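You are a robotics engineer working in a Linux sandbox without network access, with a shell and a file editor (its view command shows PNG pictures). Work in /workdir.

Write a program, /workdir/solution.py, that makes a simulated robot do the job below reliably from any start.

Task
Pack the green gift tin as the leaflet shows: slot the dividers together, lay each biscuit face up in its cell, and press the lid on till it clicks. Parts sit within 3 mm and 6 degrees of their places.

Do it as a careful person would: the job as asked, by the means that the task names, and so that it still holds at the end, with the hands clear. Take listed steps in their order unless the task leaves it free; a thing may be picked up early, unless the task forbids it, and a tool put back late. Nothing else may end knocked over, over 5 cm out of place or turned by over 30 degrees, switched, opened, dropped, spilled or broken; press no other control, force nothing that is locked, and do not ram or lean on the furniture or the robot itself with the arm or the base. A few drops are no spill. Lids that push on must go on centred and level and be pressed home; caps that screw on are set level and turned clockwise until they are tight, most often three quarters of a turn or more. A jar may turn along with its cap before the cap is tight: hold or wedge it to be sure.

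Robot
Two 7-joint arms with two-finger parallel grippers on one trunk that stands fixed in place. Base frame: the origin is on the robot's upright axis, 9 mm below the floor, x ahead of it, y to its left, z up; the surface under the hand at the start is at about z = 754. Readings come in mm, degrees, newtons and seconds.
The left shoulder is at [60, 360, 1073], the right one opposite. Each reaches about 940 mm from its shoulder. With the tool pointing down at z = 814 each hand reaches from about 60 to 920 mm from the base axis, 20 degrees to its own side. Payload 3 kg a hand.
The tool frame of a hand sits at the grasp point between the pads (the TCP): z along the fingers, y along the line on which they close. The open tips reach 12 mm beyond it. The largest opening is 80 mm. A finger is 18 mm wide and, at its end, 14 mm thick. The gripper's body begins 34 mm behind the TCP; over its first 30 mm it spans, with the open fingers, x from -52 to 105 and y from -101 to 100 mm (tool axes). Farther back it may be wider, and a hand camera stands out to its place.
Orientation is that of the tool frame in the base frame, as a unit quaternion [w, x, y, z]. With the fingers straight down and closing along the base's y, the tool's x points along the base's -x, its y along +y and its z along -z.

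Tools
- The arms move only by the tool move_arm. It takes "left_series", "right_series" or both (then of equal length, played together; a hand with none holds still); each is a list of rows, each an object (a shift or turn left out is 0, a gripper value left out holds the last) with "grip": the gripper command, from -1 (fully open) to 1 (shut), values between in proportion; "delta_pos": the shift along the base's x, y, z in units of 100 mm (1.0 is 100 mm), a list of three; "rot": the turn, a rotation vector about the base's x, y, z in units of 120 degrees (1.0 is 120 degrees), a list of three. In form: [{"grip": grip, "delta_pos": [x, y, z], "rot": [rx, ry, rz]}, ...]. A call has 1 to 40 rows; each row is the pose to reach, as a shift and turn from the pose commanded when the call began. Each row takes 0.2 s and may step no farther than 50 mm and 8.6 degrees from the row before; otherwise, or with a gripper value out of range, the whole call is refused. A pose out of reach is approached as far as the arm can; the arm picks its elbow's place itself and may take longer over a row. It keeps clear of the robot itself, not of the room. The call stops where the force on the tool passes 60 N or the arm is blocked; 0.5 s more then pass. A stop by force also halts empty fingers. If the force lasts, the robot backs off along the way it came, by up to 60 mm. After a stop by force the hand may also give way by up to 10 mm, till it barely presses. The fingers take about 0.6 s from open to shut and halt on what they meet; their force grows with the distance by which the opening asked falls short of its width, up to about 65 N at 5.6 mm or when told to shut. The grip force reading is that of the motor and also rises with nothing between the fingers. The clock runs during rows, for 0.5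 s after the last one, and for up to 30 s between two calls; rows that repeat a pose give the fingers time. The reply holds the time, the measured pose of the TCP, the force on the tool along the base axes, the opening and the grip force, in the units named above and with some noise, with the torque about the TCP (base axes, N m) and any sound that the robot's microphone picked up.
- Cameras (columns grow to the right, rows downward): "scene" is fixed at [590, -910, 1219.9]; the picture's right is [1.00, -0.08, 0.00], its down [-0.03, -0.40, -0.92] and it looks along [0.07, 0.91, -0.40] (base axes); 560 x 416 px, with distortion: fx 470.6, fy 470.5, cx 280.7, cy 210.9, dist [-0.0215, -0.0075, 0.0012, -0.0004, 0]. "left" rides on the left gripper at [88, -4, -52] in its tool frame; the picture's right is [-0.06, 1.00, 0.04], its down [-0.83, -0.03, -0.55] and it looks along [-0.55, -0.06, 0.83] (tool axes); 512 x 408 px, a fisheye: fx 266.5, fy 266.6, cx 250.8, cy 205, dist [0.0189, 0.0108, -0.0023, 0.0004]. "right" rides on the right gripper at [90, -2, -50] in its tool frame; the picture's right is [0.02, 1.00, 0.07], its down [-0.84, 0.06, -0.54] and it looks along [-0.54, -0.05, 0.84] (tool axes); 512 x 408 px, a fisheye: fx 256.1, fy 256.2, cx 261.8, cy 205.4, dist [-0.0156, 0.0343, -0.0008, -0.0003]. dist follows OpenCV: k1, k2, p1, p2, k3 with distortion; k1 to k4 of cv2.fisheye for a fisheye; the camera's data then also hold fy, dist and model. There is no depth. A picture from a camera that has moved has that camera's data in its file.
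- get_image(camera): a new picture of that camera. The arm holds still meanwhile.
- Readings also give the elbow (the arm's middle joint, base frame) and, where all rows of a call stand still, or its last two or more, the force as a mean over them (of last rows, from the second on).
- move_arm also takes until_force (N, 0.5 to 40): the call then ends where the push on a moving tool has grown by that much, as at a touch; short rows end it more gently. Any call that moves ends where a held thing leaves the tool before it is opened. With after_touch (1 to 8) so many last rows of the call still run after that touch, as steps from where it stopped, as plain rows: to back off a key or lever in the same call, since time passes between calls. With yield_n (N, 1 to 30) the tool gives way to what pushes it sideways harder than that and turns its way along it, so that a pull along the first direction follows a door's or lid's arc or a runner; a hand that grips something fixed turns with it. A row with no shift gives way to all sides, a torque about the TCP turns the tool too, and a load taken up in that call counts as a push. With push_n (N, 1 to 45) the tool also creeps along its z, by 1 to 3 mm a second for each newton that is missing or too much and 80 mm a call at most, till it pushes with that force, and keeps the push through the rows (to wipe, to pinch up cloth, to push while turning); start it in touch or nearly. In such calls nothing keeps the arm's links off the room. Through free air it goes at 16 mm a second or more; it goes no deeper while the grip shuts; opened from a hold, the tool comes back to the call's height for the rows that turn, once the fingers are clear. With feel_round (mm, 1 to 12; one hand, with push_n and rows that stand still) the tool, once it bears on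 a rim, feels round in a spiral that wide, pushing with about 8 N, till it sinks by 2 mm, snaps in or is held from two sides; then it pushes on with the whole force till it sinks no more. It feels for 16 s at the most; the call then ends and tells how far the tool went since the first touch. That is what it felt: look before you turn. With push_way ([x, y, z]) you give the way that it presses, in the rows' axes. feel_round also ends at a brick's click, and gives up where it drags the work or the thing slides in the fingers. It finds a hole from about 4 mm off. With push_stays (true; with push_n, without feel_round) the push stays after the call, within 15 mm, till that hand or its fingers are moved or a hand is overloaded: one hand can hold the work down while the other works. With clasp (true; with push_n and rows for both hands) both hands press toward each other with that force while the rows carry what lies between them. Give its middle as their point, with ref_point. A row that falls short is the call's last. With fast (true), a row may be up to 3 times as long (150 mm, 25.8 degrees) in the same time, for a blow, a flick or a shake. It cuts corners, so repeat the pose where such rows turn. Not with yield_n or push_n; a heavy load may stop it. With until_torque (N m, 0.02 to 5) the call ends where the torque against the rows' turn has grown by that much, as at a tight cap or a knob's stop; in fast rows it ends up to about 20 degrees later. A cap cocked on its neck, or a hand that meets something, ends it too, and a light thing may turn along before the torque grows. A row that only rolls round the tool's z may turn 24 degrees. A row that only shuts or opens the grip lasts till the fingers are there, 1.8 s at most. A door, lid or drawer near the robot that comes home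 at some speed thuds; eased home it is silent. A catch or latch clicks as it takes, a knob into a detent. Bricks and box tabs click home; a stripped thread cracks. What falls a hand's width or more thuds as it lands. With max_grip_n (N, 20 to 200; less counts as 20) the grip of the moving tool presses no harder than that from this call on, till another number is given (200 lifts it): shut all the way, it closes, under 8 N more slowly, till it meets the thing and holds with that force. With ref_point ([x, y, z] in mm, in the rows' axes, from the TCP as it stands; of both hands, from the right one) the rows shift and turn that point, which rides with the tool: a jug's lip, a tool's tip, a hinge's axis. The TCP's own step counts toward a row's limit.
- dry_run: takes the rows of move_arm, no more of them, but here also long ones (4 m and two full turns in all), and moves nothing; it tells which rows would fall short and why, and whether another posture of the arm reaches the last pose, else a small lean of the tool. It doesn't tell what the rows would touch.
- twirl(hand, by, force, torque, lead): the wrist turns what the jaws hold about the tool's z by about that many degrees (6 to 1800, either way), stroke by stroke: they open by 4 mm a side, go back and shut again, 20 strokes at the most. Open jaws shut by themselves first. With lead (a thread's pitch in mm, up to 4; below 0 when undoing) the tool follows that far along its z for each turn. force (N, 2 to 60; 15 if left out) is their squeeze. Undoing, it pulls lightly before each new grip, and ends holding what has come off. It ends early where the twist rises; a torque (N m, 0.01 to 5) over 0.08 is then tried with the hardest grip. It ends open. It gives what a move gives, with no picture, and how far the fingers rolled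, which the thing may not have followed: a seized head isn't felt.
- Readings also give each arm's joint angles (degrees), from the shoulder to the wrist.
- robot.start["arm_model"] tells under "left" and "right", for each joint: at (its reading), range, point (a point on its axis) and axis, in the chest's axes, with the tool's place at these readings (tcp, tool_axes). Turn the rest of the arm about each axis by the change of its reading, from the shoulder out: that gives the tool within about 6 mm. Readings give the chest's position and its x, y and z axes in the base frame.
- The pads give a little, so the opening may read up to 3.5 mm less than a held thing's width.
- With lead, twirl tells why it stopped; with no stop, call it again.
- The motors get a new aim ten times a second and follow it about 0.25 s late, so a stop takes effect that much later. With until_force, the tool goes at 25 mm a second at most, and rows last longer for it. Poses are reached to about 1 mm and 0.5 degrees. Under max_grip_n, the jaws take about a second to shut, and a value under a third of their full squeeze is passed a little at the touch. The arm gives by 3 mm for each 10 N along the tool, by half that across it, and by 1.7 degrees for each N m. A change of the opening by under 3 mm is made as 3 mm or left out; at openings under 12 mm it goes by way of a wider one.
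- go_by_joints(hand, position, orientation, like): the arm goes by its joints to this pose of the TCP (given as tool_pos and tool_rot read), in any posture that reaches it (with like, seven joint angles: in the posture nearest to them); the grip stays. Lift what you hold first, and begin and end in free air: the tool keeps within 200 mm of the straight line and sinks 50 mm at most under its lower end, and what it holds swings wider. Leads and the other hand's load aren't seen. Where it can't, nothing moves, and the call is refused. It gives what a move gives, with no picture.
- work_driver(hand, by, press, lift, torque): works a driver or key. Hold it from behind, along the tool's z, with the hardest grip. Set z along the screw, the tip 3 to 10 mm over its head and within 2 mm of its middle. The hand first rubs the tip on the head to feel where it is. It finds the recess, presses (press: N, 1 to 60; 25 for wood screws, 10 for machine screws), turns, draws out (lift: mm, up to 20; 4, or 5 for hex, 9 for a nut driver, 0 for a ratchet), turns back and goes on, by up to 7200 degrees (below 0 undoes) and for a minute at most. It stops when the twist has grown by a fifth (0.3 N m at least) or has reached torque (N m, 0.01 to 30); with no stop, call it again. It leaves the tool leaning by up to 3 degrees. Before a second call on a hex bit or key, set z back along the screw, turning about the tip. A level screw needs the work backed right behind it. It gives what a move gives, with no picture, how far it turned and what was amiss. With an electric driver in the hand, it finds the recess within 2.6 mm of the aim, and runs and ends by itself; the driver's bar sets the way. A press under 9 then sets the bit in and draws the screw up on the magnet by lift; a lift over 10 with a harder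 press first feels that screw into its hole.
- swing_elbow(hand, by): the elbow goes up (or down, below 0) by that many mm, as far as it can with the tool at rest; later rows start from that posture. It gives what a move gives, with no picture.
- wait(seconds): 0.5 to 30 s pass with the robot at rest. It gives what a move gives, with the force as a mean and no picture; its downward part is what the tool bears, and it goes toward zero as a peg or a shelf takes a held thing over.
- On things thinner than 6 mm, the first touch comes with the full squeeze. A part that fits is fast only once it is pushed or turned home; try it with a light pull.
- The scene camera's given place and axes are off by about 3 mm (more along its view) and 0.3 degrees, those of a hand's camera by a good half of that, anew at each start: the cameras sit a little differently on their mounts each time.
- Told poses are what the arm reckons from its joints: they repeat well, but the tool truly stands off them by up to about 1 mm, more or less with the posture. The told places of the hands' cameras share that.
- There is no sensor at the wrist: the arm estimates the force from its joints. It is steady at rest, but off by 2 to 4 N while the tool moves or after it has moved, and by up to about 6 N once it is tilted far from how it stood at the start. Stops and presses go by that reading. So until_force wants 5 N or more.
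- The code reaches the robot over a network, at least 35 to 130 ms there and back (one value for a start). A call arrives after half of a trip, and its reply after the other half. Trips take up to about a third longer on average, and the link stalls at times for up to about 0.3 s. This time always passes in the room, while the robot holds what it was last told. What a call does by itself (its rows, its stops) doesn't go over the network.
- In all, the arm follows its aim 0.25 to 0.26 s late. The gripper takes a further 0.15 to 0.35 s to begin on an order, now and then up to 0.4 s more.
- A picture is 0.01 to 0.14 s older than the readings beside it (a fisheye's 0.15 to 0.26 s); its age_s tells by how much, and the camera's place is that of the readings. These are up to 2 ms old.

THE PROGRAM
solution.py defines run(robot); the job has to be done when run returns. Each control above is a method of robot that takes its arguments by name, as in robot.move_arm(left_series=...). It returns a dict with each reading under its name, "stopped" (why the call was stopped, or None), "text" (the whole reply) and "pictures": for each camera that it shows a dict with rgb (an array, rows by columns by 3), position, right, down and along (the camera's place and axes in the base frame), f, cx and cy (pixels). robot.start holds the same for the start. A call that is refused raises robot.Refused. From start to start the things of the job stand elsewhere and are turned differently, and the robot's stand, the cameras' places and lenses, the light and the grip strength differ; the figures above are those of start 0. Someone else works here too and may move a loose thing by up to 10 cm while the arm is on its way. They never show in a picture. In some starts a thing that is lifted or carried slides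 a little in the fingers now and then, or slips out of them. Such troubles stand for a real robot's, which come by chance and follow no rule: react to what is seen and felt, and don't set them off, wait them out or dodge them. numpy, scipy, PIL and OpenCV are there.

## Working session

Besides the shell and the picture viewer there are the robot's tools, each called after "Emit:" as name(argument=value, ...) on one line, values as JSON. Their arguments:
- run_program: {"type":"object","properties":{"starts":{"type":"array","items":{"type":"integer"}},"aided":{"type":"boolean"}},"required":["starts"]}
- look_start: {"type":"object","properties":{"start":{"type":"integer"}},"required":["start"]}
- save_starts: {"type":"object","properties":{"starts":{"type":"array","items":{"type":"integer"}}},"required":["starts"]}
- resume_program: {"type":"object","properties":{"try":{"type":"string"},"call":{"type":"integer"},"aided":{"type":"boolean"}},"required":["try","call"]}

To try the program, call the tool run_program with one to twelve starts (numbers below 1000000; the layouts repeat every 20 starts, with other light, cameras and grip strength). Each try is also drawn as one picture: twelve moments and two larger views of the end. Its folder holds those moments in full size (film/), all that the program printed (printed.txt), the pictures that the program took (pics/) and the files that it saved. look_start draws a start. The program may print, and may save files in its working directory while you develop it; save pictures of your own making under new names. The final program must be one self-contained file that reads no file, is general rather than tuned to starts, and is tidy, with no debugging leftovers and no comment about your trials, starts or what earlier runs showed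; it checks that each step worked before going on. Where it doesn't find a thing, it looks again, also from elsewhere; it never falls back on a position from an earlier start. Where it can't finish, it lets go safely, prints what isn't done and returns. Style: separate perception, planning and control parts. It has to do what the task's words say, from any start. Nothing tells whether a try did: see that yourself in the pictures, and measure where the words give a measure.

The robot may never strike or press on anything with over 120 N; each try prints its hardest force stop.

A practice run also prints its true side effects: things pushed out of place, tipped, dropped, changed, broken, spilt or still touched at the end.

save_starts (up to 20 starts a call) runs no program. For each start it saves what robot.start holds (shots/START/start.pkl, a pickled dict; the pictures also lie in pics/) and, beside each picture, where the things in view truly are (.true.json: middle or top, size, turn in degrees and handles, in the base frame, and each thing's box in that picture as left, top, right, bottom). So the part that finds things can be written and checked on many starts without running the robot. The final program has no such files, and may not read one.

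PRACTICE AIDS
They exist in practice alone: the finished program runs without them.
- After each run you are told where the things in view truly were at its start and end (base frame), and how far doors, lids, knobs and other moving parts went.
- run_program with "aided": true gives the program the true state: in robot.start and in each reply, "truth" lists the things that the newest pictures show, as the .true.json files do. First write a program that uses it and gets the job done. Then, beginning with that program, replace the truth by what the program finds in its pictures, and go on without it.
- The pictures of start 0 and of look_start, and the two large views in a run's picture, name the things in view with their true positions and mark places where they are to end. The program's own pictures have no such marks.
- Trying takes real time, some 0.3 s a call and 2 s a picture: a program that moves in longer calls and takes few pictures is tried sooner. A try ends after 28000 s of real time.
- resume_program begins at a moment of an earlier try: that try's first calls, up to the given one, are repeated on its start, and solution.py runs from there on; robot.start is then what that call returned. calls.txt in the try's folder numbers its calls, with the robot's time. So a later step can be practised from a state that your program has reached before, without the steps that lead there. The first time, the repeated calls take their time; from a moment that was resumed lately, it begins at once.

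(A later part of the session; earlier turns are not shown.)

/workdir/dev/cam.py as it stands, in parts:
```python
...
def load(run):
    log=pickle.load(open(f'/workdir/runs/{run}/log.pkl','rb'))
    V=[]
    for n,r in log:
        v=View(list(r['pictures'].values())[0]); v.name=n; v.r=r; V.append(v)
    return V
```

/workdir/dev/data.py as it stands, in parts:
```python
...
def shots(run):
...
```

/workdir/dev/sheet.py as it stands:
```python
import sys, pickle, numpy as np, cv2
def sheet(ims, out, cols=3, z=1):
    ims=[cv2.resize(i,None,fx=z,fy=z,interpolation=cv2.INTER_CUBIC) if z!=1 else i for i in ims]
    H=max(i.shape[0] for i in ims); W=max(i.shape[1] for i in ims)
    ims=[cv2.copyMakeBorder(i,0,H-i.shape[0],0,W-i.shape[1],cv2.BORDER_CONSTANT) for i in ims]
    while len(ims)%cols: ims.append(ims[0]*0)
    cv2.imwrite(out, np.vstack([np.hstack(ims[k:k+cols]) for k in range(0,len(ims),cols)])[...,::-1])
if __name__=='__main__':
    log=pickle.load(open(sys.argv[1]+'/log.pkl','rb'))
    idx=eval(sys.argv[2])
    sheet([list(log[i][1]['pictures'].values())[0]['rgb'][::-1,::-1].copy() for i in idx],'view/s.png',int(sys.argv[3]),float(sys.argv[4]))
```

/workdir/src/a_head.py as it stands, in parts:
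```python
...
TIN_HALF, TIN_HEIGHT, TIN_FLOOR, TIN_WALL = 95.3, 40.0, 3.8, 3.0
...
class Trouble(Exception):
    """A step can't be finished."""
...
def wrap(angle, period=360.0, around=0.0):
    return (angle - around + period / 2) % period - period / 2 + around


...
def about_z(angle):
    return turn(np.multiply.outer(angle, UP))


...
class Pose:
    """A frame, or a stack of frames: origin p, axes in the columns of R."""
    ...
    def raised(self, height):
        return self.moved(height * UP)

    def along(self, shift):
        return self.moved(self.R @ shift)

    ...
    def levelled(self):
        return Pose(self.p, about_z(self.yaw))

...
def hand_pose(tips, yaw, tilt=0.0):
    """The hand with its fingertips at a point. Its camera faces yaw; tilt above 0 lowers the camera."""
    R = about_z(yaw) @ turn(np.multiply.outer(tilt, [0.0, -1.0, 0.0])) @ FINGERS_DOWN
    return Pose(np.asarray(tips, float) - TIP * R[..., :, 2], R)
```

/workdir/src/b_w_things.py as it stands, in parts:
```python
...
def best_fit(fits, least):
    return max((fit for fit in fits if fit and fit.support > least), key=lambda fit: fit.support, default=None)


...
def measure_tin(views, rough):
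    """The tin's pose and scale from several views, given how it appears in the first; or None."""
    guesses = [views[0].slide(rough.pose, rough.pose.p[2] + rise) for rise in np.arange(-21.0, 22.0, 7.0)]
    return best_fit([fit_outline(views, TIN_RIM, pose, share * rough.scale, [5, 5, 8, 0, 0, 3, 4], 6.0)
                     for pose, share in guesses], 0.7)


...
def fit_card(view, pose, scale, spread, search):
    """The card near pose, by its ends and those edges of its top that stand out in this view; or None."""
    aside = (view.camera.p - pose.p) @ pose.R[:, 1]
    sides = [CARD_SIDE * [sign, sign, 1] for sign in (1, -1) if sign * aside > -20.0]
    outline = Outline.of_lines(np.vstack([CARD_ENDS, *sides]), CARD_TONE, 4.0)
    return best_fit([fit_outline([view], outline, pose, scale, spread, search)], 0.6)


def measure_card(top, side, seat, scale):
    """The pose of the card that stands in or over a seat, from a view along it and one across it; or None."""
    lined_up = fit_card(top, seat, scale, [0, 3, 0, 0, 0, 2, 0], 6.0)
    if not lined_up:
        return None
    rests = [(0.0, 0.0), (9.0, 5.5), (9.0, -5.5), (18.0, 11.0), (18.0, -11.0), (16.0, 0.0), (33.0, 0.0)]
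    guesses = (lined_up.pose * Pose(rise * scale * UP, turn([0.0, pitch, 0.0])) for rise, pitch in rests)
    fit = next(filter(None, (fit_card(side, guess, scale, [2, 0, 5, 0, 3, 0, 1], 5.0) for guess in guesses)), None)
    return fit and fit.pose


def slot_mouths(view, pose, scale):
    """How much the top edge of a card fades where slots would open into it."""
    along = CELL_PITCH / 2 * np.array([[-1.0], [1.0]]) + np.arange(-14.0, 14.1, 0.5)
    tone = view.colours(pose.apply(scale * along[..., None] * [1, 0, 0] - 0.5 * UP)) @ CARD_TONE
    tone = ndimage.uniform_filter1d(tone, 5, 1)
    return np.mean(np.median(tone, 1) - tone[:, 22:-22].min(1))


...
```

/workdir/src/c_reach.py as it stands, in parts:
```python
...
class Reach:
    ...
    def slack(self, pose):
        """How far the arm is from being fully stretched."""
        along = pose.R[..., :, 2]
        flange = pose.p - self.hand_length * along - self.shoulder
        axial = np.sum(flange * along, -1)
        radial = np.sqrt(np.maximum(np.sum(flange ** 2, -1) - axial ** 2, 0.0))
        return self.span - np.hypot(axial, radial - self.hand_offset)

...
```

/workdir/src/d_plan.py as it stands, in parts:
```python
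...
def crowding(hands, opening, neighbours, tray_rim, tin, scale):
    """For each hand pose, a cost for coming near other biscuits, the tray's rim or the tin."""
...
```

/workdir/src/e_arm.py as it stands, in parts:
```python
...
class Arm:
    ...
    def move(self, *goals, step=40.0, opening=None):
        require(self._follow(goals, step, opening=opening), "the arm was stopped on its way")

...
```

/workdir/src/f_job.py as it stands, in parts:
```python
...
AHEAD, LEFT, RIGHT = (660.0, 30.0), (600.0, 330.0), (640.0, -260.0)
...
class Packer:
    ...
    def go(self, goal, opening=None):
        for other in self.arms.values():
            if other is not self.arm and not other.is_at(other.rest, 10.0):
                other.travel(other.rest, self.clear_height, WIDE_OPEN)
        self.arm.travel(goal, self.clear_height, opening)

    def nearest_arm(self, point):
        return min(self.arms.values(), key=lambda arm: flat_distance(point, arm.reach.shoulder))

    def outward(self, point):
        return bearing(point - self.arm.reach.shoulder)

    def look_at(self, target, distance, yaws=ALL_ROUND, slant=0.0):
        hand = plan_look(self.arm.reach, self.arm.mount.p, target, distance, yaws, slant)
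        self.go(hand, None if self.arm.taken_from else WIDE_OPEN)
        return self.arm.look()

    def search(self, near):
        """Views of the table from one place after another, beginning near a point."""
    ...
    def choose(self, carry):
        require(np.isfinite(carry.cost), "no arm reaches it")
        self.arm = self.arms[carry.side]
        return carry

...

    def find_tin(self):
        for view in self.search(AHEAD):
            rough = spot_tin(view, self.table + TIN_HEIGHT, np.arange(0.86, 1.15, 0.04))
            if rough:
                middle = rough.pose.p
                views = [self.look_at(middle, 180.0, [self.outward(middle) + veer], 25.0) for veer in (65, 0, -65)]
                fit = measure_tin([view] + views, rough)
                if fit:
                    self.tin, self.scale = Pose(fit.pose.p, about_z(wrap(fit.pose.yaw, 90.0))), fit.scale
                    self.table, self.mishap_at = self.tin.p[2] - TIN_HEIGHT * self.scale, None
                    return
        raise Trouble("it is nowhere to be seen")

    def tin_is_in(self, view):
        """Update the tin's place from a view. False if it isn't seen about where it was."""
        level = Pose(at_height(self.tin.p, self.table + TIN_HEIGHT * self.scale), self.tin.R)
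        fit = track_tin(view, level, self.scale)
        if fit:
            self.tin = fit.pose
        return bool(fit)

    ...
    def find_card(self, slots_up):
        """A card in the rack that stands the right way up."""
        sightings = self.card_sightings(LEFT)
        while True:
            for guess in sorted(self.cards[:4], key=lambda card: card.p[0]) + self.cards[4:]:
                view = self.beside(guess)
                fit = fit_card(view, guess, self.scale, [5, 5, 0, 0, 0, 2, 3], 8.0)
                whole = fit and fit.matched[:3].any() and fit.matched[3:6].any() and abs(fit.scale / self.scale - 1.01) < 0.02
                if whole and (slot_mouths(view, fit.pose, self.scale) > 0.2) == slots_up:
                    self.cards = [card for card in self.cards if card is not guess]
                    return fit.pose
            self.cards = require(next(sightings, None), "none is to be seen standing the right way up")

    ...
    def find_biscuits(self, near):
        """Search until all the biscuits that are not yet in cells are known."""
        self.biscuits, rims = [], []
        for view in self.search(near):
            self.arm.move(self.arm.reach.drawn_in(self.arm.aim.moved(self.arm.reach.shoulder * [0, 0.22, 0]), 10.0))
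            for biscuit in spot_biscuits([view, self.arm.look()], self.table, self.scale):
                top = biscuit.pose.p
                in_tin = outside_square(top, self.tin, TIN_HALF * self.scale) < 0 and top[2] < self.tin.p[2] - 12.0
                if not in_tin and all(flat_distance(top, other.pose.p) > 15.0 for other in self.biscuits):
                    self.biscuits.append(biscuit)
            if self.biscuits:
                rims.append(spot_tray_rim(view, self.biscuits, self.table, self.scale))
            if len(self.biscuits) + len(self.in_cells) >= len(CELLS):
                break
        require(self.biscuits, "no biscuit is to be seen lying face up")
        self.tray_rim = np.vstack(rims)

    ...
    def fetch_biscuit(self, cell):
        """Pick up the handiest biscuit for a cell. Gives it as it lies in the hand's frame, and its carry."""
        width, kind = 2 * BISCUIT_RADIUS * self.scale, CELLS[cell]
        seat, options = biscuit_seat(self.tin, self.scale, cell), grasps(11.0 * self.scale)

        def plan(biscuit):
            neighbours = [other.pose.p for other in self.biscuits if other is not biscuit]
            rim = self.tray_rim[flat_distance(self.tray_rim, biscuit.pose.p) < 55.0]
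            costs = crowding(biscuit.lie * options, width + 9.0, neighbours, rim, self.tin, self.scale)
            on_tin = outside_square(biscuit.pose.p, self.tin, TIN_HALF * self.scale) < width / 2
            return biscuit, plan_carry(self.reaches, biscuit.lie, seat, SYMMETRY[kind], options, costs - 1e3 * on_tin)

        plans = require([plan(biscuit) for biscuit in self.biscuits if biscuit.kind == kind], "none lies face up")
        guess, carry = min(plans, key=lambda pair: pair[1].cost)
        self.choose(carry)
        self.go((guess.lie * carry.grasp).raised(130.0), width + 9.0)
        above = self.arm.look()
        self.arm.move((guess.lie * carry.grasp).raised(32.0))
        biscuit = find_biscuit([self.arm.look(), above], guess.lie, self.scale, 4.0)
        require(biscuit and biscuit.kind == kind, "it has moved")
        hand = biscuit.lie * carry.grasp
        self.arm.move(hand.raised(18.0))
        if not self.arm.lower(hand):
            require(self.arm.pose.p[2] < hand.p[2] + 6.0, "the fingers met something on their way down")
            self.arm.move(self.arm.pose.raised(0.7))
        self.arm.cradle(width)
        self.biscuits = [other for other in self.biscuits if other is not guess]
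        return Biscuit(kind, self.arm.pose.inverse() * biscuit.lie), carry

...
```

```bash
@_after(Packer, 'is_seated')
def _(s, r, card, n): note('seated', r, card and (card_seat(s.tin, s.scale, n).inverse() * card).apply(np.array([[93., 0, 0], [-93, 0, 0]])).ravel())
@_after(Packer, 'inspect_cells')
def _(s, r):
    o = []
    for c, b in s.in_cells.items():
        d, a = misplacement(b, biscuit_seat(s.tin, s.scale, c)); o.append('%s%.1f/%.0f' % (b.kind[0], length(d), a))
        t, T = _true('biscuit', b.pose.p), _true('green gift', s.tin.p)
        if t and T:
            psi = wrap(T['yaw'], 90, s.tin.yaw); o[-1] += '(%.1f/%.0f)' % (flat_distance(t['centre'], biscuit_seat(Pose(np.array(T['centre']), about_z(psi)), T['size'][0] / 194, c).p), wrap(psi - t['yaw'], SYMMETRY[b.kind]))
    note('cells', *o)
@_after(Packer, 'view_lid')
def _(s, r, g): note('lid', *([r.pose.p - s.tin.p, wrap(r.pose.yaw - s.tin.yaw, 90), r.pose.lean, r.support] if r else [None]))
@_after(Arm, 'press')
def _(s, r, line, *a):
    L = []
    for l in REC.log[-2::-1]:
        if not l[3].startswith('_send<press'): break
        L.append('%.1f:%.0f' % (l[2][s.side + '_tool_pos'][2] - line.p[2], l[2][s.side + '_wrist_force'][2]))
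    note('press', s.pose.p - line.p, *L[::-1])
@_after(Arm, 'cradle')
def _(s, r, w): note('cradle', s.side, s.opening - w, s.squeeze, s.pinch, 'lean', s.pose.lean)
@_after(Arm, 'clamp')
def _(s, r, *a): note('clamp', s.side, s.opening, 'lean', s.pose.lean)
@_after(Arm, 'rub')
def _(s, r, *a): note('RUB', *a)
def run(robot):
    global REC
    REC = _Rec(robot); t = _time.process_time()
    try: _run(REC)
    finally:
        note('cpu', _time.process_time() - t)
        _pickle.dump(REC.log, open('rec.pkl', 'wb'))
        open('notes.txt', 'w').write('\n'.join(NOTES) + '\n')
E
cat > build.sh <<'E'
#!/bin/bash
cd /workdir; cat src/[a-f]_*.py "$@" > solution.py; python3 -c "import solution" && wc -l solution.py
E
chmod +x build.sh; ./build.sh dev/rec.py; python3 -m pyflakes solution.py 2>&1 | head; df -h /workdir | tail -1
cat > dev/t_spot.py <<'E'
exec(open('/workdir/dev/data.py').read())
import time
for run in RUNS:
    S=shots(run); T,sc=[tin_truth(s) for s in S if s.tag=='tin'][0]; z0=T.p[2]-40*sc
    sv=[s for s in S if s.tag=='survey']; s=min(sv,key=lambda s:abs(s.hand.p[1]-T.p[1])); v=V(s); t=time.time()
    f=spot_tin(v,788.,np.arange(.86,1.15,.04)); t1=time.time()
    o='tin '+('%d %.2f'%(flat_distance(f.pose.p,T.p),f.support) if f else 'NONE')
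    if f:
        g=measure_tin([v]+[V(q) for q in S if q.tag=='tin' and q.cam==s.cam],f); o+=' %s %.1f%% %.2f'%(g.pose.p-T.p,100*(g.scale/sc-1),g.support) if g else ' NOFIT'
    t2=time.time(); s=sv[0]; v=V(s)
    C=[c for c in spot_cards(v,z0+37*sc,sc) if outside_square(c.p,T,95*sc)>35]; ct=np.array([t['centre'] for t in sel(s.truth,'card div')])
    o+=' cards '+' '.join('%d'%(flat_distance(ct,p.p).min()) for p in C); t3=time.time()
    s=sv[1]; B=spot_biscuits([V(s),V([q for q in S if q.cam=='right'][0])],z0,sc); tb=sel(s.truth,'biscuit')
    o+=' B '+' '.join('%d/%d/%d'%(min(flat_distance(t['centre'],b.pose.p) for t in tb if b.kind in t['name']),b.pose.p[2]-z0-19.3*sc,b.pose.lean) for b in B)
    print(run[-3:],o,np.diff([t,t1,t2,t3,time.time()]).round())
E
python3 dev/t_spot.py
```

```text
1341 solution.py
python3.13: No module named pyflakes
/dev/vda        252G  2.9G   79G   4% /
100 tin 6 1.00 [-0.56 -0.24  1.25] -0.8% 0.96 cards 3 2 231 1 0 238 62 58 389 B 1/-1/1 0/0/3 0/0/1 0/-1/5 0/-1/4 1/0/2 1/0/3 0/0/0 0/-1/2 [3. 0. 2. 1.]
101 tin 6 0.81 [ 0.17 -0.03 -1.46] 0.8% 0.94 cards 4 3 2 2 30 65 51 60 25 B 0/0/5 0/0/0 0/0/5 0/0/2 0/0/2 0/-1/3 0/0/1 0/0/1 0/0/1 [3. 0. 1. 2.]
102 tin 14 0.81 NOFIT cards 7 5 6 4 33 35 37 63 66 273 48 80 572 41 623 65 278 67 326 B 2/3/0 2/3/2 2/2/1 2/2/2 0/2/1 1/2/0 3/3/0 2/3/0 0/2/0 [2. 0. 1. 4.]
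103 tin 4 0.98 [-0.42  0.67 -0.66] -0.2% 0.93 cards 4 1 3 2 B 3/-1/4 2/-2/2 3/0/1 2/-1/3 3/0/2 3/-1/2 3/0/1 2/0/0 2/0/1 [3. 0. 2. 2.]
104 tin 2 0.98 [ 0.04  0.35 -0.25] 0.4% 0.87 cards 3 3 3 3 20 49 B 1/-2/0 1/-2/0 1/-3/0 1/-3/0 0/-2/4 1/-2/2 0/-3/2 1/-3/1 [2. 0. 2. 2.]
105 tin 7 0.99 [-0.88 -0.91 -1.85] -0.0% 0.99 cards 3 3 2 310 2 268 310 B 3/-1/0 2/-1/1 2/-1/2 2/-3/2 3/-2/1 3/-1/2 2/-1/0 2/-1/3 2/-1/2 [3. 0. 1. 2.]
107 tin 12 0.78 NOFIT cards 6 7 5 7 17 28 23 61 53 64 49 38 21 64 73 47 77 75 60 76 B 2/-1/0 2/0/1 2/0/1 2/-2/3 2/0/3 2/0/3 2/-1/4 2/-1/0 2/-1/1 236/10/19 [2. 1. 1. 3.]
108 tin 6 0.92 [-0.93 -0.98 -0.61] 0.4% 0.92 cards 4 1 2 2 62 B 2/0/3 0/0/0 1/0/1 1/0/4 0/0/4 1/0/3 1/0/4 1/-1/5 1/0/1 [3. 0. 1. 3.]
109 tin 3 0.84 [ 0.17 -0.47 -0.8 ] 0.5% 0.92 cards 5 3 2 4 117 26 B 0/0/0 0/0/0 0/0/0 0/0/1 0/1/8 0/1/3 1/0/2 0/3/0 0/0/0 [2. 0. 2. 2.]
110 tin 23 0.76 NOFIT cards 2 5 0 2 29 20 22 36 32 64 33 B 1/-4/3 1/-3/0 0/-4/4 0/-4/2 0/-4/3 1/-3/1 1/-4/2 0/-3/0 1/-3/0 [2. 0. 2. 2.]
111 tin 266 0.67 NOFIT cards 2 1 1 2 B 0/0/0 0/0/0 1/0/3 1/0/0 1/0/5 1/-1/1 1/0/2 0/0/2 1/-1/3 [2. 0. 1. 2.]
112 tin 4 0.98 [ 0.36  0.28 -1.58] 1.0% 0.96 cards 11 14 15 10 34 20 104 16 62 34 55 121 41 661 128 110 203 158 145 170 12 135 604 37 667 634 545 186 70 77 221 B 2/0/0 1/0/0 1/0/0 1/0/2 1/0/1 2/0/1 1/0/1 0/0/0 1/0/1 [2. 0. 1. 2.]
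113 tin 20 0.91 NOFIT cards 3 3 1 2 39 66 40 B 0/0/0 0/0/1 0/0/1 1/0/4 1/0/4 0/0/1 1/-2/2 0/-2/2 0/-2/2 [2. 0. 1. 2.]
114 tin 3 0.96 [-0.8   0.71 -0.93] -0.2% 0.98 cards 1 2 1 1 56 264 86 B 1/-2/3 0/-1/2 2/-2/3 1/-1/0 2/-1/1 1/-1/3 1/-2/1 1/0/0 1/-1/0 [2. 0. 1. 2.]
115 tin 3 0.90 [ 0.27 -0.08  0.78] -0.9% 0.96 cards 2 2 2 1 25 65 31 67 31 69 28 31 32 47 56 49 55 57 91 95 B 1/-2/5 0/-2/2 0/-2/1 0/-2/3 1/-1/0 0/-2/0 0/-3/3 0/-1/0 1/-1/1 [3. 0. 1. 3.]
116 tin 8 0.88 [-1.45  1.47 -1.11] -0.1% 0.95 cards 3 4 3 4 50 21 25 59 B 0/0/5 1/-2/0 0/0/4 0/-1/0 0/0/3 0/0/4 0/1/1 0/-1/1 0/-1/1 292/14/14 [2. 0. 1. 3.]
117 tin 2 0.80 [ 0.38 -1.24 -0.69] 0.5% 0.95 cards 3 3 2 2 32 42 51 65 66 26 69 B 1/0/6 0/0/0 1/0/0 1/0/3 1/0/4 0/0/4 0/0/0 1/0/4 0/1/1 [2. 0. 1. 2.]
119 tin 7 0.81 [-0.54  0.69 -1.37] 0.8% 0.86 cards 4 2 2 4 B 1/-2/0 1/-2/0 1/-3/4 0/-3/3 1/-4/2 0/-3/3 0/-3/3 0/-2/1 1/-2/0 [2. 0. 1. 1.]
```

```bash
cd /workdir && python3 - <<'E'
p='/workdir/src/f_job.py'; s=open(p).read()
a=s.index("    def find_tin"); b=s.index("    def tin_is_in")
s=s[:a]+'''    def find_tin(self):
        spot = partial(spot_tin, z=self.table + TIN_HEIGHT, scales=np.arange(0.86, 1.15, 0.04))
        for glimpse in filter(None, map(spot, self.search(AHEAD))):
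            above = self.look_at(glimpse.pose.p, 280.0)
            rough = spot(above)
            if not rough:
                continue
            middle = rough.pose.p
            views = [self.look_at(middle, 170.0, [self.outward(middle) + veer], 27.0) for veer in (80.0, 0.0, -80.0)]
            fit = measure_tin([above, *views], rough)
            if fit:
                self.tin, self.scale = Pose(fit.pose.p, about_z(wrap(fit.pose.yaw, 90.0))), fit.scale
                self.table, self.mishap_at = self.tin.p[2] - TIN_HEIGHT * self.scale, None
                return
        raise Trouble("it is nowhere to be seen")

'''+s[b:]
s=s.replace('''                fit = fit_card(view, guess, self.scale, [5, 5, 0, 0, 0, 2, 3], 8.0)
                whole = fit and fit.matched[:3].any() and fit.matched[3:6].any() and abs(fit.scale / self.scale - 1.01) < 0.02
                if whole and (slot_mouths(view, fit.pose, self.scale) > 0.2) == slots_up:
''','''                fit = fit_whole_card(view, guess, self.scale)
                if fit and has_slots_up(view, fit.pose, self.scale) == slots_up:
''')
s=s.replace("crowding(biscuit.lie * options","crowding(face * options").replace("self.reaches, biscuit.lie, seat","self.reaches, face, seat").replace("        def plan(biscuit):\n","        def plan(biscuit):\n            face = biscuit.pose.levelled()\n")
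s=s.replace('''        self.choose(carry)
        self.go((guess.lie * carry.grasp).raised(130.0), width + 9.0)''','''        hand = guess.pose.levelled() * self.choose(carry).grasp
        self.go(hand.raised(130.0), width + 9.0)''').replace("self.arm.move((guess.lie * carry.grasp).raised(32.0))","self.arm.move(hand.raised(32.0))")
s=s.replace('''                if not in_tin and all(''','''                in_reach = self.nearest_arm(top).reach.slack(hand_pose(top, 0.0)) > -85.0
                if in_reach and not in_tin and all(''')
open(p,'w').write(s)
p='/workdir/src/b_w_things.py'; s=open(p).read()
s=s.replace('''def measure_card(''','''def fit_whole_card(view, pose, scale):
    """The card near pose, seen from its side with both its ends; or None."""
    fits = [fit_card(view, pose.along([x, 0.0, 0.0]), scale, [5, 5, 0, 0, 0, 2, 3], 11.0) for x in (0.0, -14.0, 14.0)]
    return best_fit([fit for fit in fits if fit and fit.matched[:6].sum() > 4 and 0.99 < fit.scale / scale < 1.03], 0.7)


def measure_card(''')
s=s.replace('''def slot_mouths(view, pose, scale):
    """How much the top edge of a card fades where slots would open into it."""''','''def has_slots_up(view, pose, scale):
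    """Whether the top edge of a card has gaps where slots would open into it."""''').replace("tone[:, 22:-22].min(1))","tone[:, 22:-22].min(1)) > 0.2")
open(p,'w').write(s)
E
./build.sh dev/rec.py
```

```text
1351 solution.py
```

Emit:
run_program(starts=[203,204], aided=true)

```text
start 203: the program crashed; ended at 463 s after 304 calls; force stops 0; side effects: none; picture: runs/014_start203/film.png
truly, at the start (base frame, mm): green gift tin middle [664.0, -46.0, 772.0], turned 29.0 degrees; card divider middle [535.0, 230.0, 773.0], turned 103.0 degrees; card divider middle [567.0, 237.0, 773.0], turned 103.0 degrees; card divider middle [600.0, 244.0, 773.0], turned 103.0 degrees; card divider middle [632.0, 252.0, 773.0], turned 103.0 degrees; chocolate sandwich biscuit middle [564.0, -243.0, 764.0], turned -26.0 degrees; chocolate sandwich biscuit middle [539.0, -307.0, 764.0], turned 117.0 degrees; chocolate sandwich biscuit middle [608.0, -432.0, 764.0], turned 171.0 degrees; chocolate sandwich biscuit middle [678.0, -338.0, 764.0], turned 104.0 degrees; apricot sandwich biscuit middle [497.0, -395.0, 763.0], turned -179.0 degrees; apricot sandwich biscuit middle [643.0, -255.0, 763.0], turned 174.0 degrees; apricot sandwich biscuit middle [604.0, -353.0, 763.0], turned 100.0 degrees; apricot sandwich biscuit middle [679.0, -447.0, 763.0], turned 94.0 degrees; raspberry sandwich biscuit middle [709.0, -282.0, 763.0], turned -153.0 degrees; gift tin lid middle [815.0, 360.0, 780.0], turned -50.0 degrees; small baking tray middle [615.0, -336.0, 758.0], turned -98.0 degrees
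truly, at the end (base frame, mm): green gift tin middle [664.0, -46.0, 772.0], turned 28.0 degrees; card divider middle [680.0, -74.0, 772.0], turned 28.0 degrees; card divider middle [649.0, -18.0, 772.0], turned 29.0 degrees; card divider middle [636.0, -61.0, 772.0], turned 118.0 degrees; card divider middle [693.0, -31.0, 772.0], turned 118.0 degrees; chocolate sandwich biscuit middle [690.0, 41.0, 764.0], turned -11.0 degrees; chocolate sandwich biscuit middle [751.0, -72.0, 764.0], turned 114.0 degrees; chocolate sandwich biscuit middle [639.0, -133.0, 764.0], turned 131.0 degrees; chocolate sandwich biscuit middle [576.0, -20.0, 764.0], turned 117.0 degrees; apricot sandwich biscuit middle [497.0, -395.0, 763.0], turned -179.0 degrees; apricot sandwich biscuit middle [643.0, -255.0, 763.0], turned 174.0 degrees; apricot sandwich biscuit middle [604.0, -353.0, 763.0], turned 100.0 degrees; apricot sandwich biscuit middle [679.0, -447.0, 763.0], turned 94.0 degrees; raspberry sandwich biscuit middle [709.0, -282.0, 763.0], turned -153.0 degrees; gift tin lid middle [815.0, 360.0, 780.0], turned -50.0 degrees; small baking tray middle [615.0, -336.0, 758.0], turned -98.0 degrees
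Could not lay the chocolate biscuit in cell (1, -1): it has moved.
Could not lay the chocolate biscuit in cell (-1, 1): it doesn't lie face up in its cell.
Could not lay the chocolate biscuit in cell (-1, -1): it doesn't lie face up in its cell.
Traceback (most recent call last):
  File "solution.py", line 1347, in run
    try: _run(REC)
         ~~~~^^^^^
  File "solution.py", line 1278, in run
    Packer(robot).run()
    ~~~~~~~~~~~~~~~~~^^
  File "solution.py", line 907, in run
    if not any(self.attempt(name, step) for _ in range(TRIES)):
           ~~~^^^^^^^^^^^^^^^^^^^^^^^^^^^^^^^^^^^^^^^^^^^^^^^^
  File "solution.py", line 907, in <genexpr>
    if not any(self.attempt(name, step) for _ in range(TRIES)):
               ~~~~~~~~~~~~^^^^^^^^^^^^
  File "solution.py", line 1306, in w
    r = f(self, *a, **k); g(self, r, *a, **k); return r
  File "solution.py", line 914, in attempt
    step()
    ~~~~^^
  File "solution.py", line 1155, in lay_biscuit
    self.find_biscuits(RIGHT if mishap is None else mishap)
    ~~~~~~~~~~~~~~~~~~^^^^^^^^^^^^^^^^^^^^^^^^^^^^^^^^^^^^^
  File "solution.py", line 1306, in w
    r = f(self, *a, **k); g(self, r, *a, **k); return r
  File "solution.py", line 1140, in find_biscuits
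    rims.append(spot_tray_rim(view, self.biscuits, self.table, self.scale))
                ~~~~~~~~~~~~~^^^^^^^^^^^^^^^^^^^^^^^^^^^^^^^^^^^^^^^^^^^^^
  File "solution.py", line 580, in spot_tray_rim
    shade = view.colours(points) @ BRIGHT
            ~~~~~~~~~~~~^^^^^^^^
  File "solution.py", line 214, in colours
    return np.log(self.at(self.project(points)))
                  ~~~~~~~^^^^^^^^^^^^^^^^^^^^^^
  File "solution.py", line 209, in at
    rows = pixels.reshape(-1, *pixels.shape[-2:]).astype(np.float32)
           ~~~~~~~~~~~~~~^^^^^^^^^^^^^^^^^^^^^^^^
ValueError: cannot reshape array of size 0 into shape (0,2)

start 204: the program ran to its end; ended at 636 s after 383 calls; force stops 0; side effects: linzer chocolate broken; linzer chocolate broken; linzer chocolate broken; picture: runs/014_start204/film.png
truly, at the start (base frame, mm): green gift tin middle [758.0, 178.0, 762.0], turned 26.0 degrees; card divider middle [568.0, 475.0, 763.0], turned 94.0 degrees; card divider middle [602.0, 478.0, 763.0], turned 94.0 degrees; card divider middle [637.0, 480.0, 763.0], turned 94.0 degrees; card divider middle [671.0, 483.0, 763.0], turned 94.0 degrees; chocolate sandwich biscuit middle [666.0, -89.0, 753.0], turned 24.0 degrees; chocolate sandwich biscuit middle [715.0, -136.0, 753.0], turned -87.0 degrees; chocolate sandwich biscuit middle [810.0, -191.0, 753.0], turned -66.0 degrees; chocolate sandwich biscuit middle [864.0, -110.0, 753.0], turned 16.0 degrees; apricot sandwich biscuit middle [707.0, -229.0, 753.0], turned -150.0 degrees; apricot sandwich biscuit middle [846.0, 9.0, 753.0], turned 87.0 degrees; apricot sandwich biscuit middle [790.0, -105.0, 753.0], turned -54.0 degrees; apricot sandwich biscuit middle [910.0, -157.0, 753.0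], turned 3.0 degrees; raspberry sandwich biscuit middle [744.0, -64.0, 753.0], turned 116.0 degrees; gift tin lid middle [819.0, 586.0, 773.0], turned -7.0 degrees; small baking tray middle [784.0, -125.0, 747.0], turned -69.0 degrees
truly, at the end (base frame, mm): green gift tin middle [685.0, 138.0, 762.0], turned 27.0 degrees; card divider middle [700.0, 108.0, 762.0], turned 27.0 degrees; card divider middle [670.0, 168.0, 762.0], turned 27.0 degrees; card divider middle [656.0, 123.0, 762.0], turned 117.0 degrees; card divider middle [715.0, 153.0, 762.0], turned 117.0 degrees; chocolate sandwich biscuit middle [715.0, 229.0, 754.0], turned 35.0 degrees; chocolate sandwich biscuit middle [-9890.0, 15363.0, -59995.0], turned -87.0 degrees; chocolate sandwich biscuit middle [-9991.0, 16357.0, -59995.0], turned -66.0 degrees; chocolate sandwich biscuit middle [-10093.0, 17352.0, -59995.0], turned 17.0 degrees; apricot sandwich biscuit middle [707.0, -230.0, 753.0], turned -150.0 degrees; apricot sandwich biscuit middle [846.0, 9.0, 753.0], turned 87.0 degrees; apricot sandwich biscuit middle [790.0, -105.0, 753.0], turned -54.0 degrees; apricot sandwich biscuit middle [911.0, -157.0, 753.0], turned 3.0 degrees; raspberry sandwich biscuit middle [744.0, -64.0, 753.0], turned 116.0 degrees; gift tin lid middle [819.0, 586.0, 773.0], turned -7.0 degrees; small baking tray middle [784.0, -125.0, 747.0], turned -69.0 degrees
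Could not lay the chocolate biscuit in cell (1, -1): it slipped out of the fingers.
Could not lay the chocolate biscuit in cell (1, -1): it slipped out of the fingers.
Could not lay the chocolate biscuit in cell (1, -1): it has moved.
Could not lay the chocolate biscuit in cell (1, -1): it slipped out of the fingers.
Not done: lay the chocolate biscuit in cell (1, -1); lay the chocolate biscuit in cell (-1, 1); lay the chocolate biscuit in cell (-1, -1); lay the apricot biscuit in cell (1, 0); lay the apricot biscuit in cell (0, 1); lay the apricot biscuit in cell (0, -1); lay the apricot biscuit in cell (-1, 0); lay the raspberry biscuit in cell (0, 0); set the lid on; press the lid home.
```

```bash
cd /workdir && cut -c1-230 runs/014_start203/notes.txt | grep -v STEP; echo; cut -c1-230 runs/014_start204/notes.txt | grep -v "press\|clamp"
```

```text
[11] tin [662.89 -46.75 790.16] 28.36 1.01 749.72 ([664.0, -46.0, 772.0], 29.0, 1.005, [751.0, 792.0])
[18] biscuits [('a', 678, -448, 19, 9), ('a', 496, -396, 19, 7), ('r', 709, -283, 17, 2), ('c', 678, -339, 16, 0), ('a', 642, -255, 18, 2), ('a', 603, -354, 18, 5), ('c', 607, -435, 15, 2), ('c', 537, -307, 17, 0), ('c', 562, -242
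[18] prepared [662.89 -46.75 790.16] 28.36 4 9 65
[18] seated None None
[25] clamp right 2.0 lean 0.16
[47] press [ 0.23  0.65 -1.34] 41.2:-0 37.5:-1 33.3:0 30.4:-1 26.6:-0 23.8:-1 19.8:-1 16.3:0 13.1:2 9.6:0 5.8:1 2.4:-0 -0.8:0 -1.1:8 -1.2:10 -1.3:15
[53] seated True [ 9.298e+01 -1.900e-01 -8.600e-01 -9.302e+01 -2.600e-01  5.000e-02]
[53] seated None None
[60] clamp right 2.0 lean 0.0
[82] press [-0.06  0.19 -1.21] 40.9:-0 37.8:0 34.2:-1 30.0:-0 26.6:-0 23.6:1 19.6:0 16.2:1 13.2:-0 9.7:1 6.2:1 2.5:-0 -1.1:1 -1.2:5 -1.2:11 -1.2:18
[88] seated True [ 92.79  -0.33   0.79 -93.21  -0.83   1.14]
[88] seated None None
[96] clamp left 2.0 lean 0.16
[118] press [0.12 0.02 0.26] 41.0:1 38.2:-0 34.8:-0 31.1:1 27.4:-0 23.8:0 20.7:0 16.9:2 13.8:1 9.9:0 6.5:1 3.3:2 0.3:4 0.3:9 0.3:12 0.3:17
[124] seated True [ 9.323e+01 -9.000e-02  2.800e-01 -9.277e+01  3.100e-01  5.100e-01]
[124] seated None None
[131] clamp left 2.0 lean 0.16
[153] press [ 0.6  -0.24 -0.06] 41.1:0 37.9:0 34.1:0 31.2:-0 26.8:1 24.0:1 20.5:0 17.4:2 12.9:1 9.8:-0 6.1:1 3.1:2 -0.2:0 -0.1:6 -0.1:8 -0.1:17
[159] seated True [ 93.2    0.12   0.13 -92.8    0.3    0.56]
[167] cradle right 0.1 3.3 1.33 lean 0.26
[176] cells c0.3/2(0.6/-3)
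[183] cells c0.3/1(0.6/-3)
[187] biscuits [('a', 677, -447, 23, 3), ('a', 496, -395, 23, 4), ('c', 677, -338, 22, 2), ('c', 608, -433, 20, 1), ('a', 642, -255, 23, 2), ('a', 603, -354, 23, 1), ('c', 579, -261, 22, 0), ('r', 707, -283, 23, 0)]
[194] cradle right 0.1 7.1 1.23 lean 0.16
[203] cells c0.3/3(0.6/-3) c0.6/2(0.6/-2)
[210] cradle right 0.1 5.4 1.28 lean 0.0
[219] cells c0.3/2(0.6/-3) c0.5/1(0.6/-2) c2.5/-2(1.1/-2)
[229] RUB [-2.21 -1.11  0.  ] -2.22
[232] cells c0.2/-2(0.6/-3) c0.4/-0(0.6/-2)
[235] cells c0.2/-1(0.6/-3) c0.5/-1(0.6/-2) c0.4/-1(1.2/1)
[240] biscuits [('a', 678, -447, 22, 7), ('a', 497, -395, 22, 6), ('a', 642, -255, 22, 2), ('c', 607, -433, 19, 2), ('r', 708, -282, 21, 0), ('a', 603, -354, 21, 4)]
[247] cradle right 0.1 6.2 1.27 lean 0.11
[256] cells c0.3/2(0.6/-3) c0.5/2(0.6/-2) c0.4/-1(1.2/1)
[259] cells c0.2/2(0.6/-3) c0.6/-3(0.6/-2) c0.4/-1(1.2/1)
[304] cpu 41.12

[11] tin [758.25 177.85 782.39] 26.32 1.06 740.16 ([758.0, 178.0, 762.0], 26.0, 1.052, [741.0, 783.0])
[11] STEP find the tin True t 24.2
[22] biscuits [('c', 865, -109, 18, 1), ('c', 666, -89, 20, 0), ('c', 716, -136, 19, 1), ('c', 810, -192, 20, 0), ('a', 790, -106, 20, 2), ('a', 707, -229, 21, 3), ('r', 744, -65, 20, 1), ('a', 845, 6, 23, 3), ('a', 910, -158, 20,
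[34] prepared [687.82 137.49 782.21] 26.52 6 9 70
[34] STEP bring the tin within reach True t 77.5
[34] seated None None
[69] seated True [ 92.98   0.93  -0.21 -93.02   0.18   0.44]
[69] STEP slot in divider 1 True t 120.3
[69] seated None None
[104] seated True [ 93.17  -0.79  -1.76 -92.83  -0.86  -0.8 ]
[104] STEP slot in divider 2 True t 163.2
[104] seated None None
[139] seated True [ 9.303e+01  1.700e-01  2.600e-01 -9.297e+01 -8.000e-02  3.500e-01]
[139] STEP slot in divider 3 True t 205.9
[139] seated None None
[174] seated True [ 9.314e+01  3.500e-01  2.100e-01 -9.286e+01 -7.000e-02  5.300e-01]
[174] STEP slot in divider 4 True t 248.4
[181] cradle left -0.03 6.6 1.05 lean 0.36
[195] cells c0.5/1(0.8/-2)
[195] STEP lay the chocolate biscuit in cell (1, 1) True t 279.3
[202] !! open_to<cradle<w<fetch_biscuit<lay_biscuit stopped in row 3 (left hand): the held thing left the tool; the commanded pose is now the measured one crash []
[203] STEP lay the chocolate biscuit in cell (1, -1) False t 291.6
[205] cells c0.3/1(0.8/-2)
[255] biscuits [('a', 846, 8, 19, 3), ('a', 790, -106, 18, 4), ('c', 810, -192, 18, 0), ('a', 911, -157, 19, 3), ('a', 707, -230, 19, 5), ('r', 744, -64, 17, 2), ('c', 866, -110, 16, 0)]
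[263] !! open_to<cradle<w<fetch_biscuit<lay_biscuit stopped in row 3 (right hand): the held thing left the tool; the commanded pose is now the measured one crash []
[264] STEP lay the chocolate biscuit in cell (1, -1) False t 403.5
[266] cells c0.8/-1(0.8/-2)
[315] biscuits [('a', 846, 8, 21, 3), ('a', 911, -157, 19, 4), ('a', 791, -105, 18, 4), ('a', 707, -230, 20, 3), ('r', 745, -64, 18, 2), ('c', 866, -109, 16, 1)]
[321] STEP lay the chocolate biscuit in cell (1, -1) False t 512.6
[323] cells c0.8/-1(0.8/-2)
[374] biscuits [('a', 848, 9, 18, 3), ('a', 913, -158, 16, 3), ('a', 791, -105, 17, 7), ('r', 745, -64, 17, 4), ('c', 847, -49, 14, 1), ('a', 707, -230, 18, 7)]
[382] !! open_to<cradle<w<fetch_biscuit<lay_biscuit stopped in row 3 (right hand): the held thing left the tool; the commanded pose is now the measured one crash []
[383] STEP lay the chocolate biscuit in cell (1, -1) False t 636.0
[383] cpu 85.35
```

```bash
cd /workdir && cat > /tmp/c.py <<'E'
import pickle,sys,numpy as np
log=pickle.load(open(f'/workdir/runs/{sys.argv[1]}/rec.pkl','rb'))
for i in eval(sys.argv[2]):
    n,kw,r,tag=log[i]
    if n!='move_arm': print(i,n,tag); continue
    side='left' if 'left_series' in kw else 'right'; rows=kw[side+'_series']; g=rows[-1].get('grip')
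    p=np.array(r[side+'_tool_pos']); T=[t for t in r.get('truth') or [] if 'bisc' in t['name']]
    t=min(T,key=lambda t:np.linalg.norm(t['centre']-p)) if T else None
    print(i,tag[6:40],len(rows),'ask',g and round(40*(1-g),2),p,r[side+'_wrist_force'],r[side+'_grip_width'],r[side+'_grasp_force'],r.get('heard'),t and (np.round(t['centre']-p,1),t['size']),r['time_s'])
E
cp /tmp/c.py dev/c.py; python3 dev/c.py 014_start204 "[179,180,181,200,201,202,261,262,263,380,381,382]"
cat > /tmp/v9.py <<'E'
exec(open('/workdir/dev/data.py').read())
S=shots('014_start203'); ims=[]
for s in S:
    if s.i in (219,232,235,256,259,203): ims.append(s.pic['rgb'][::-1,::-1].copy())
sheet(ims,'/workdir/view/a9.png',3,1.25)
E
python3 /tmp/v9.py
```

```text
179 <genexpr><_follow<move<fetch_biscu 3 ask None [664.9 -88.2 779.7] [0.9, -0.5, 0.1] 56.8 0.0 None (array([  1.1,  -0.8, -26.7]), [49.0, 49.0, 17.0]) 255.0
180 <genexpr><_follow<lower<fetch_bisc 6 ask None [665.4 -88.1 761.6] [1.1, -0.4, 2.9] 56.8 0.0 None (array([ 0.6, -0.9, -8.6]), [49.0, 49.0, 17.0]) 256.8
181 open_to<cradle<w<fetch_biscuit<lay 3 ask 46.83 [665.5 -88.  761.7] [1.2, -0.4, 2.7] 47.9 6.6 None (array([ 0.5,  0. , -7.7]), [49.0, 49.0, 17.0]) 259.2
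200 <genexpr><_follow<move<fetch_biscu 2 ask None [ 713.  -135.1  779.8] [-0.6, 0.1, 1.4] 56.8 0.1 None (array([  2. ,  -0.9, -26.8]), [49.0, 49.0, 17.0]) 286.3
201 <genexpr><_follow<lower<fetch_bisc 6 ask None [ 712.2 -135.1  761.6] [0.5, -1.1, 2.8] 56.8 0.1 None (array([ 2.8, -0.9, -8.6]), [49.0, 49.0, 17.0]) 288.0
202 open_to<cradle<w<fetch_biscuit<lay 3 ask 46.88 [ 712.2 -135.1  761.6] [0.6, -1.2, 2.7] 46.4 0.0 crash (array([31.8, 71.1, -8.6]), [49.0, 49.0, 16.0]) 290.0
261 <genexpr><_follow<move<fetch_biscu 2 ask None [ 807.8 -185.6  780.4] [-2.4, 2.6, -1.3] 57.0 0.1 None (array([  2.2,  -5.4, -27.4]), [49.0, 49.0, 17.0]) 398.2
262 <genexpr><_follow<lower<fetch_bisc 6 ask None [ 807.9 -185.8  762.9] [-1.8, 1.6, 0.1] 57.0 0.1 None (array([ 2.1, -5.2, -9.9]), [49.0, 49.0, 17.0]) 400.0
263 open_to<cradle<w<fetch_biscuit<lay 3 ask 46.83 [ 807.9 -185.7  763. ] [-1.9, 1.7, 0.2] 46.3 0.2 crash (array([-17.9,  80.7, -10. ]), [49.0, 49.0, 16.0]) 401.9
380 <genexpr><_follow<move<fetch_biscu 2 ask None [840.4 -53.2 782.2] [-1.2, 0.4, 1.6] 57.0 0.1 None (array([  2.6,   3.2, -29.2]), [49.0, 49.0, 17.0]) 630.7
381 <genexpr><_follow<lower<fetch_bisc 6 ask None [840.7 -53.  763.8] [-0.9, 1.1, 0.9] 57.0 0.2 None (array([  2.3,   3. , -10.8]), [49.0, 49.0, 17.0]) 632.4
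382 open_to<cradle<w<fetch_biscuit<lay 3 ask 46.83 [840.6 -52.9 763.7] [-0.3, 0.5, 0.3] 46.4 0.0 crash (array([  5.4,  61.9, -10.7]), [49.0, 49.0, 16.0]) 634.4
```

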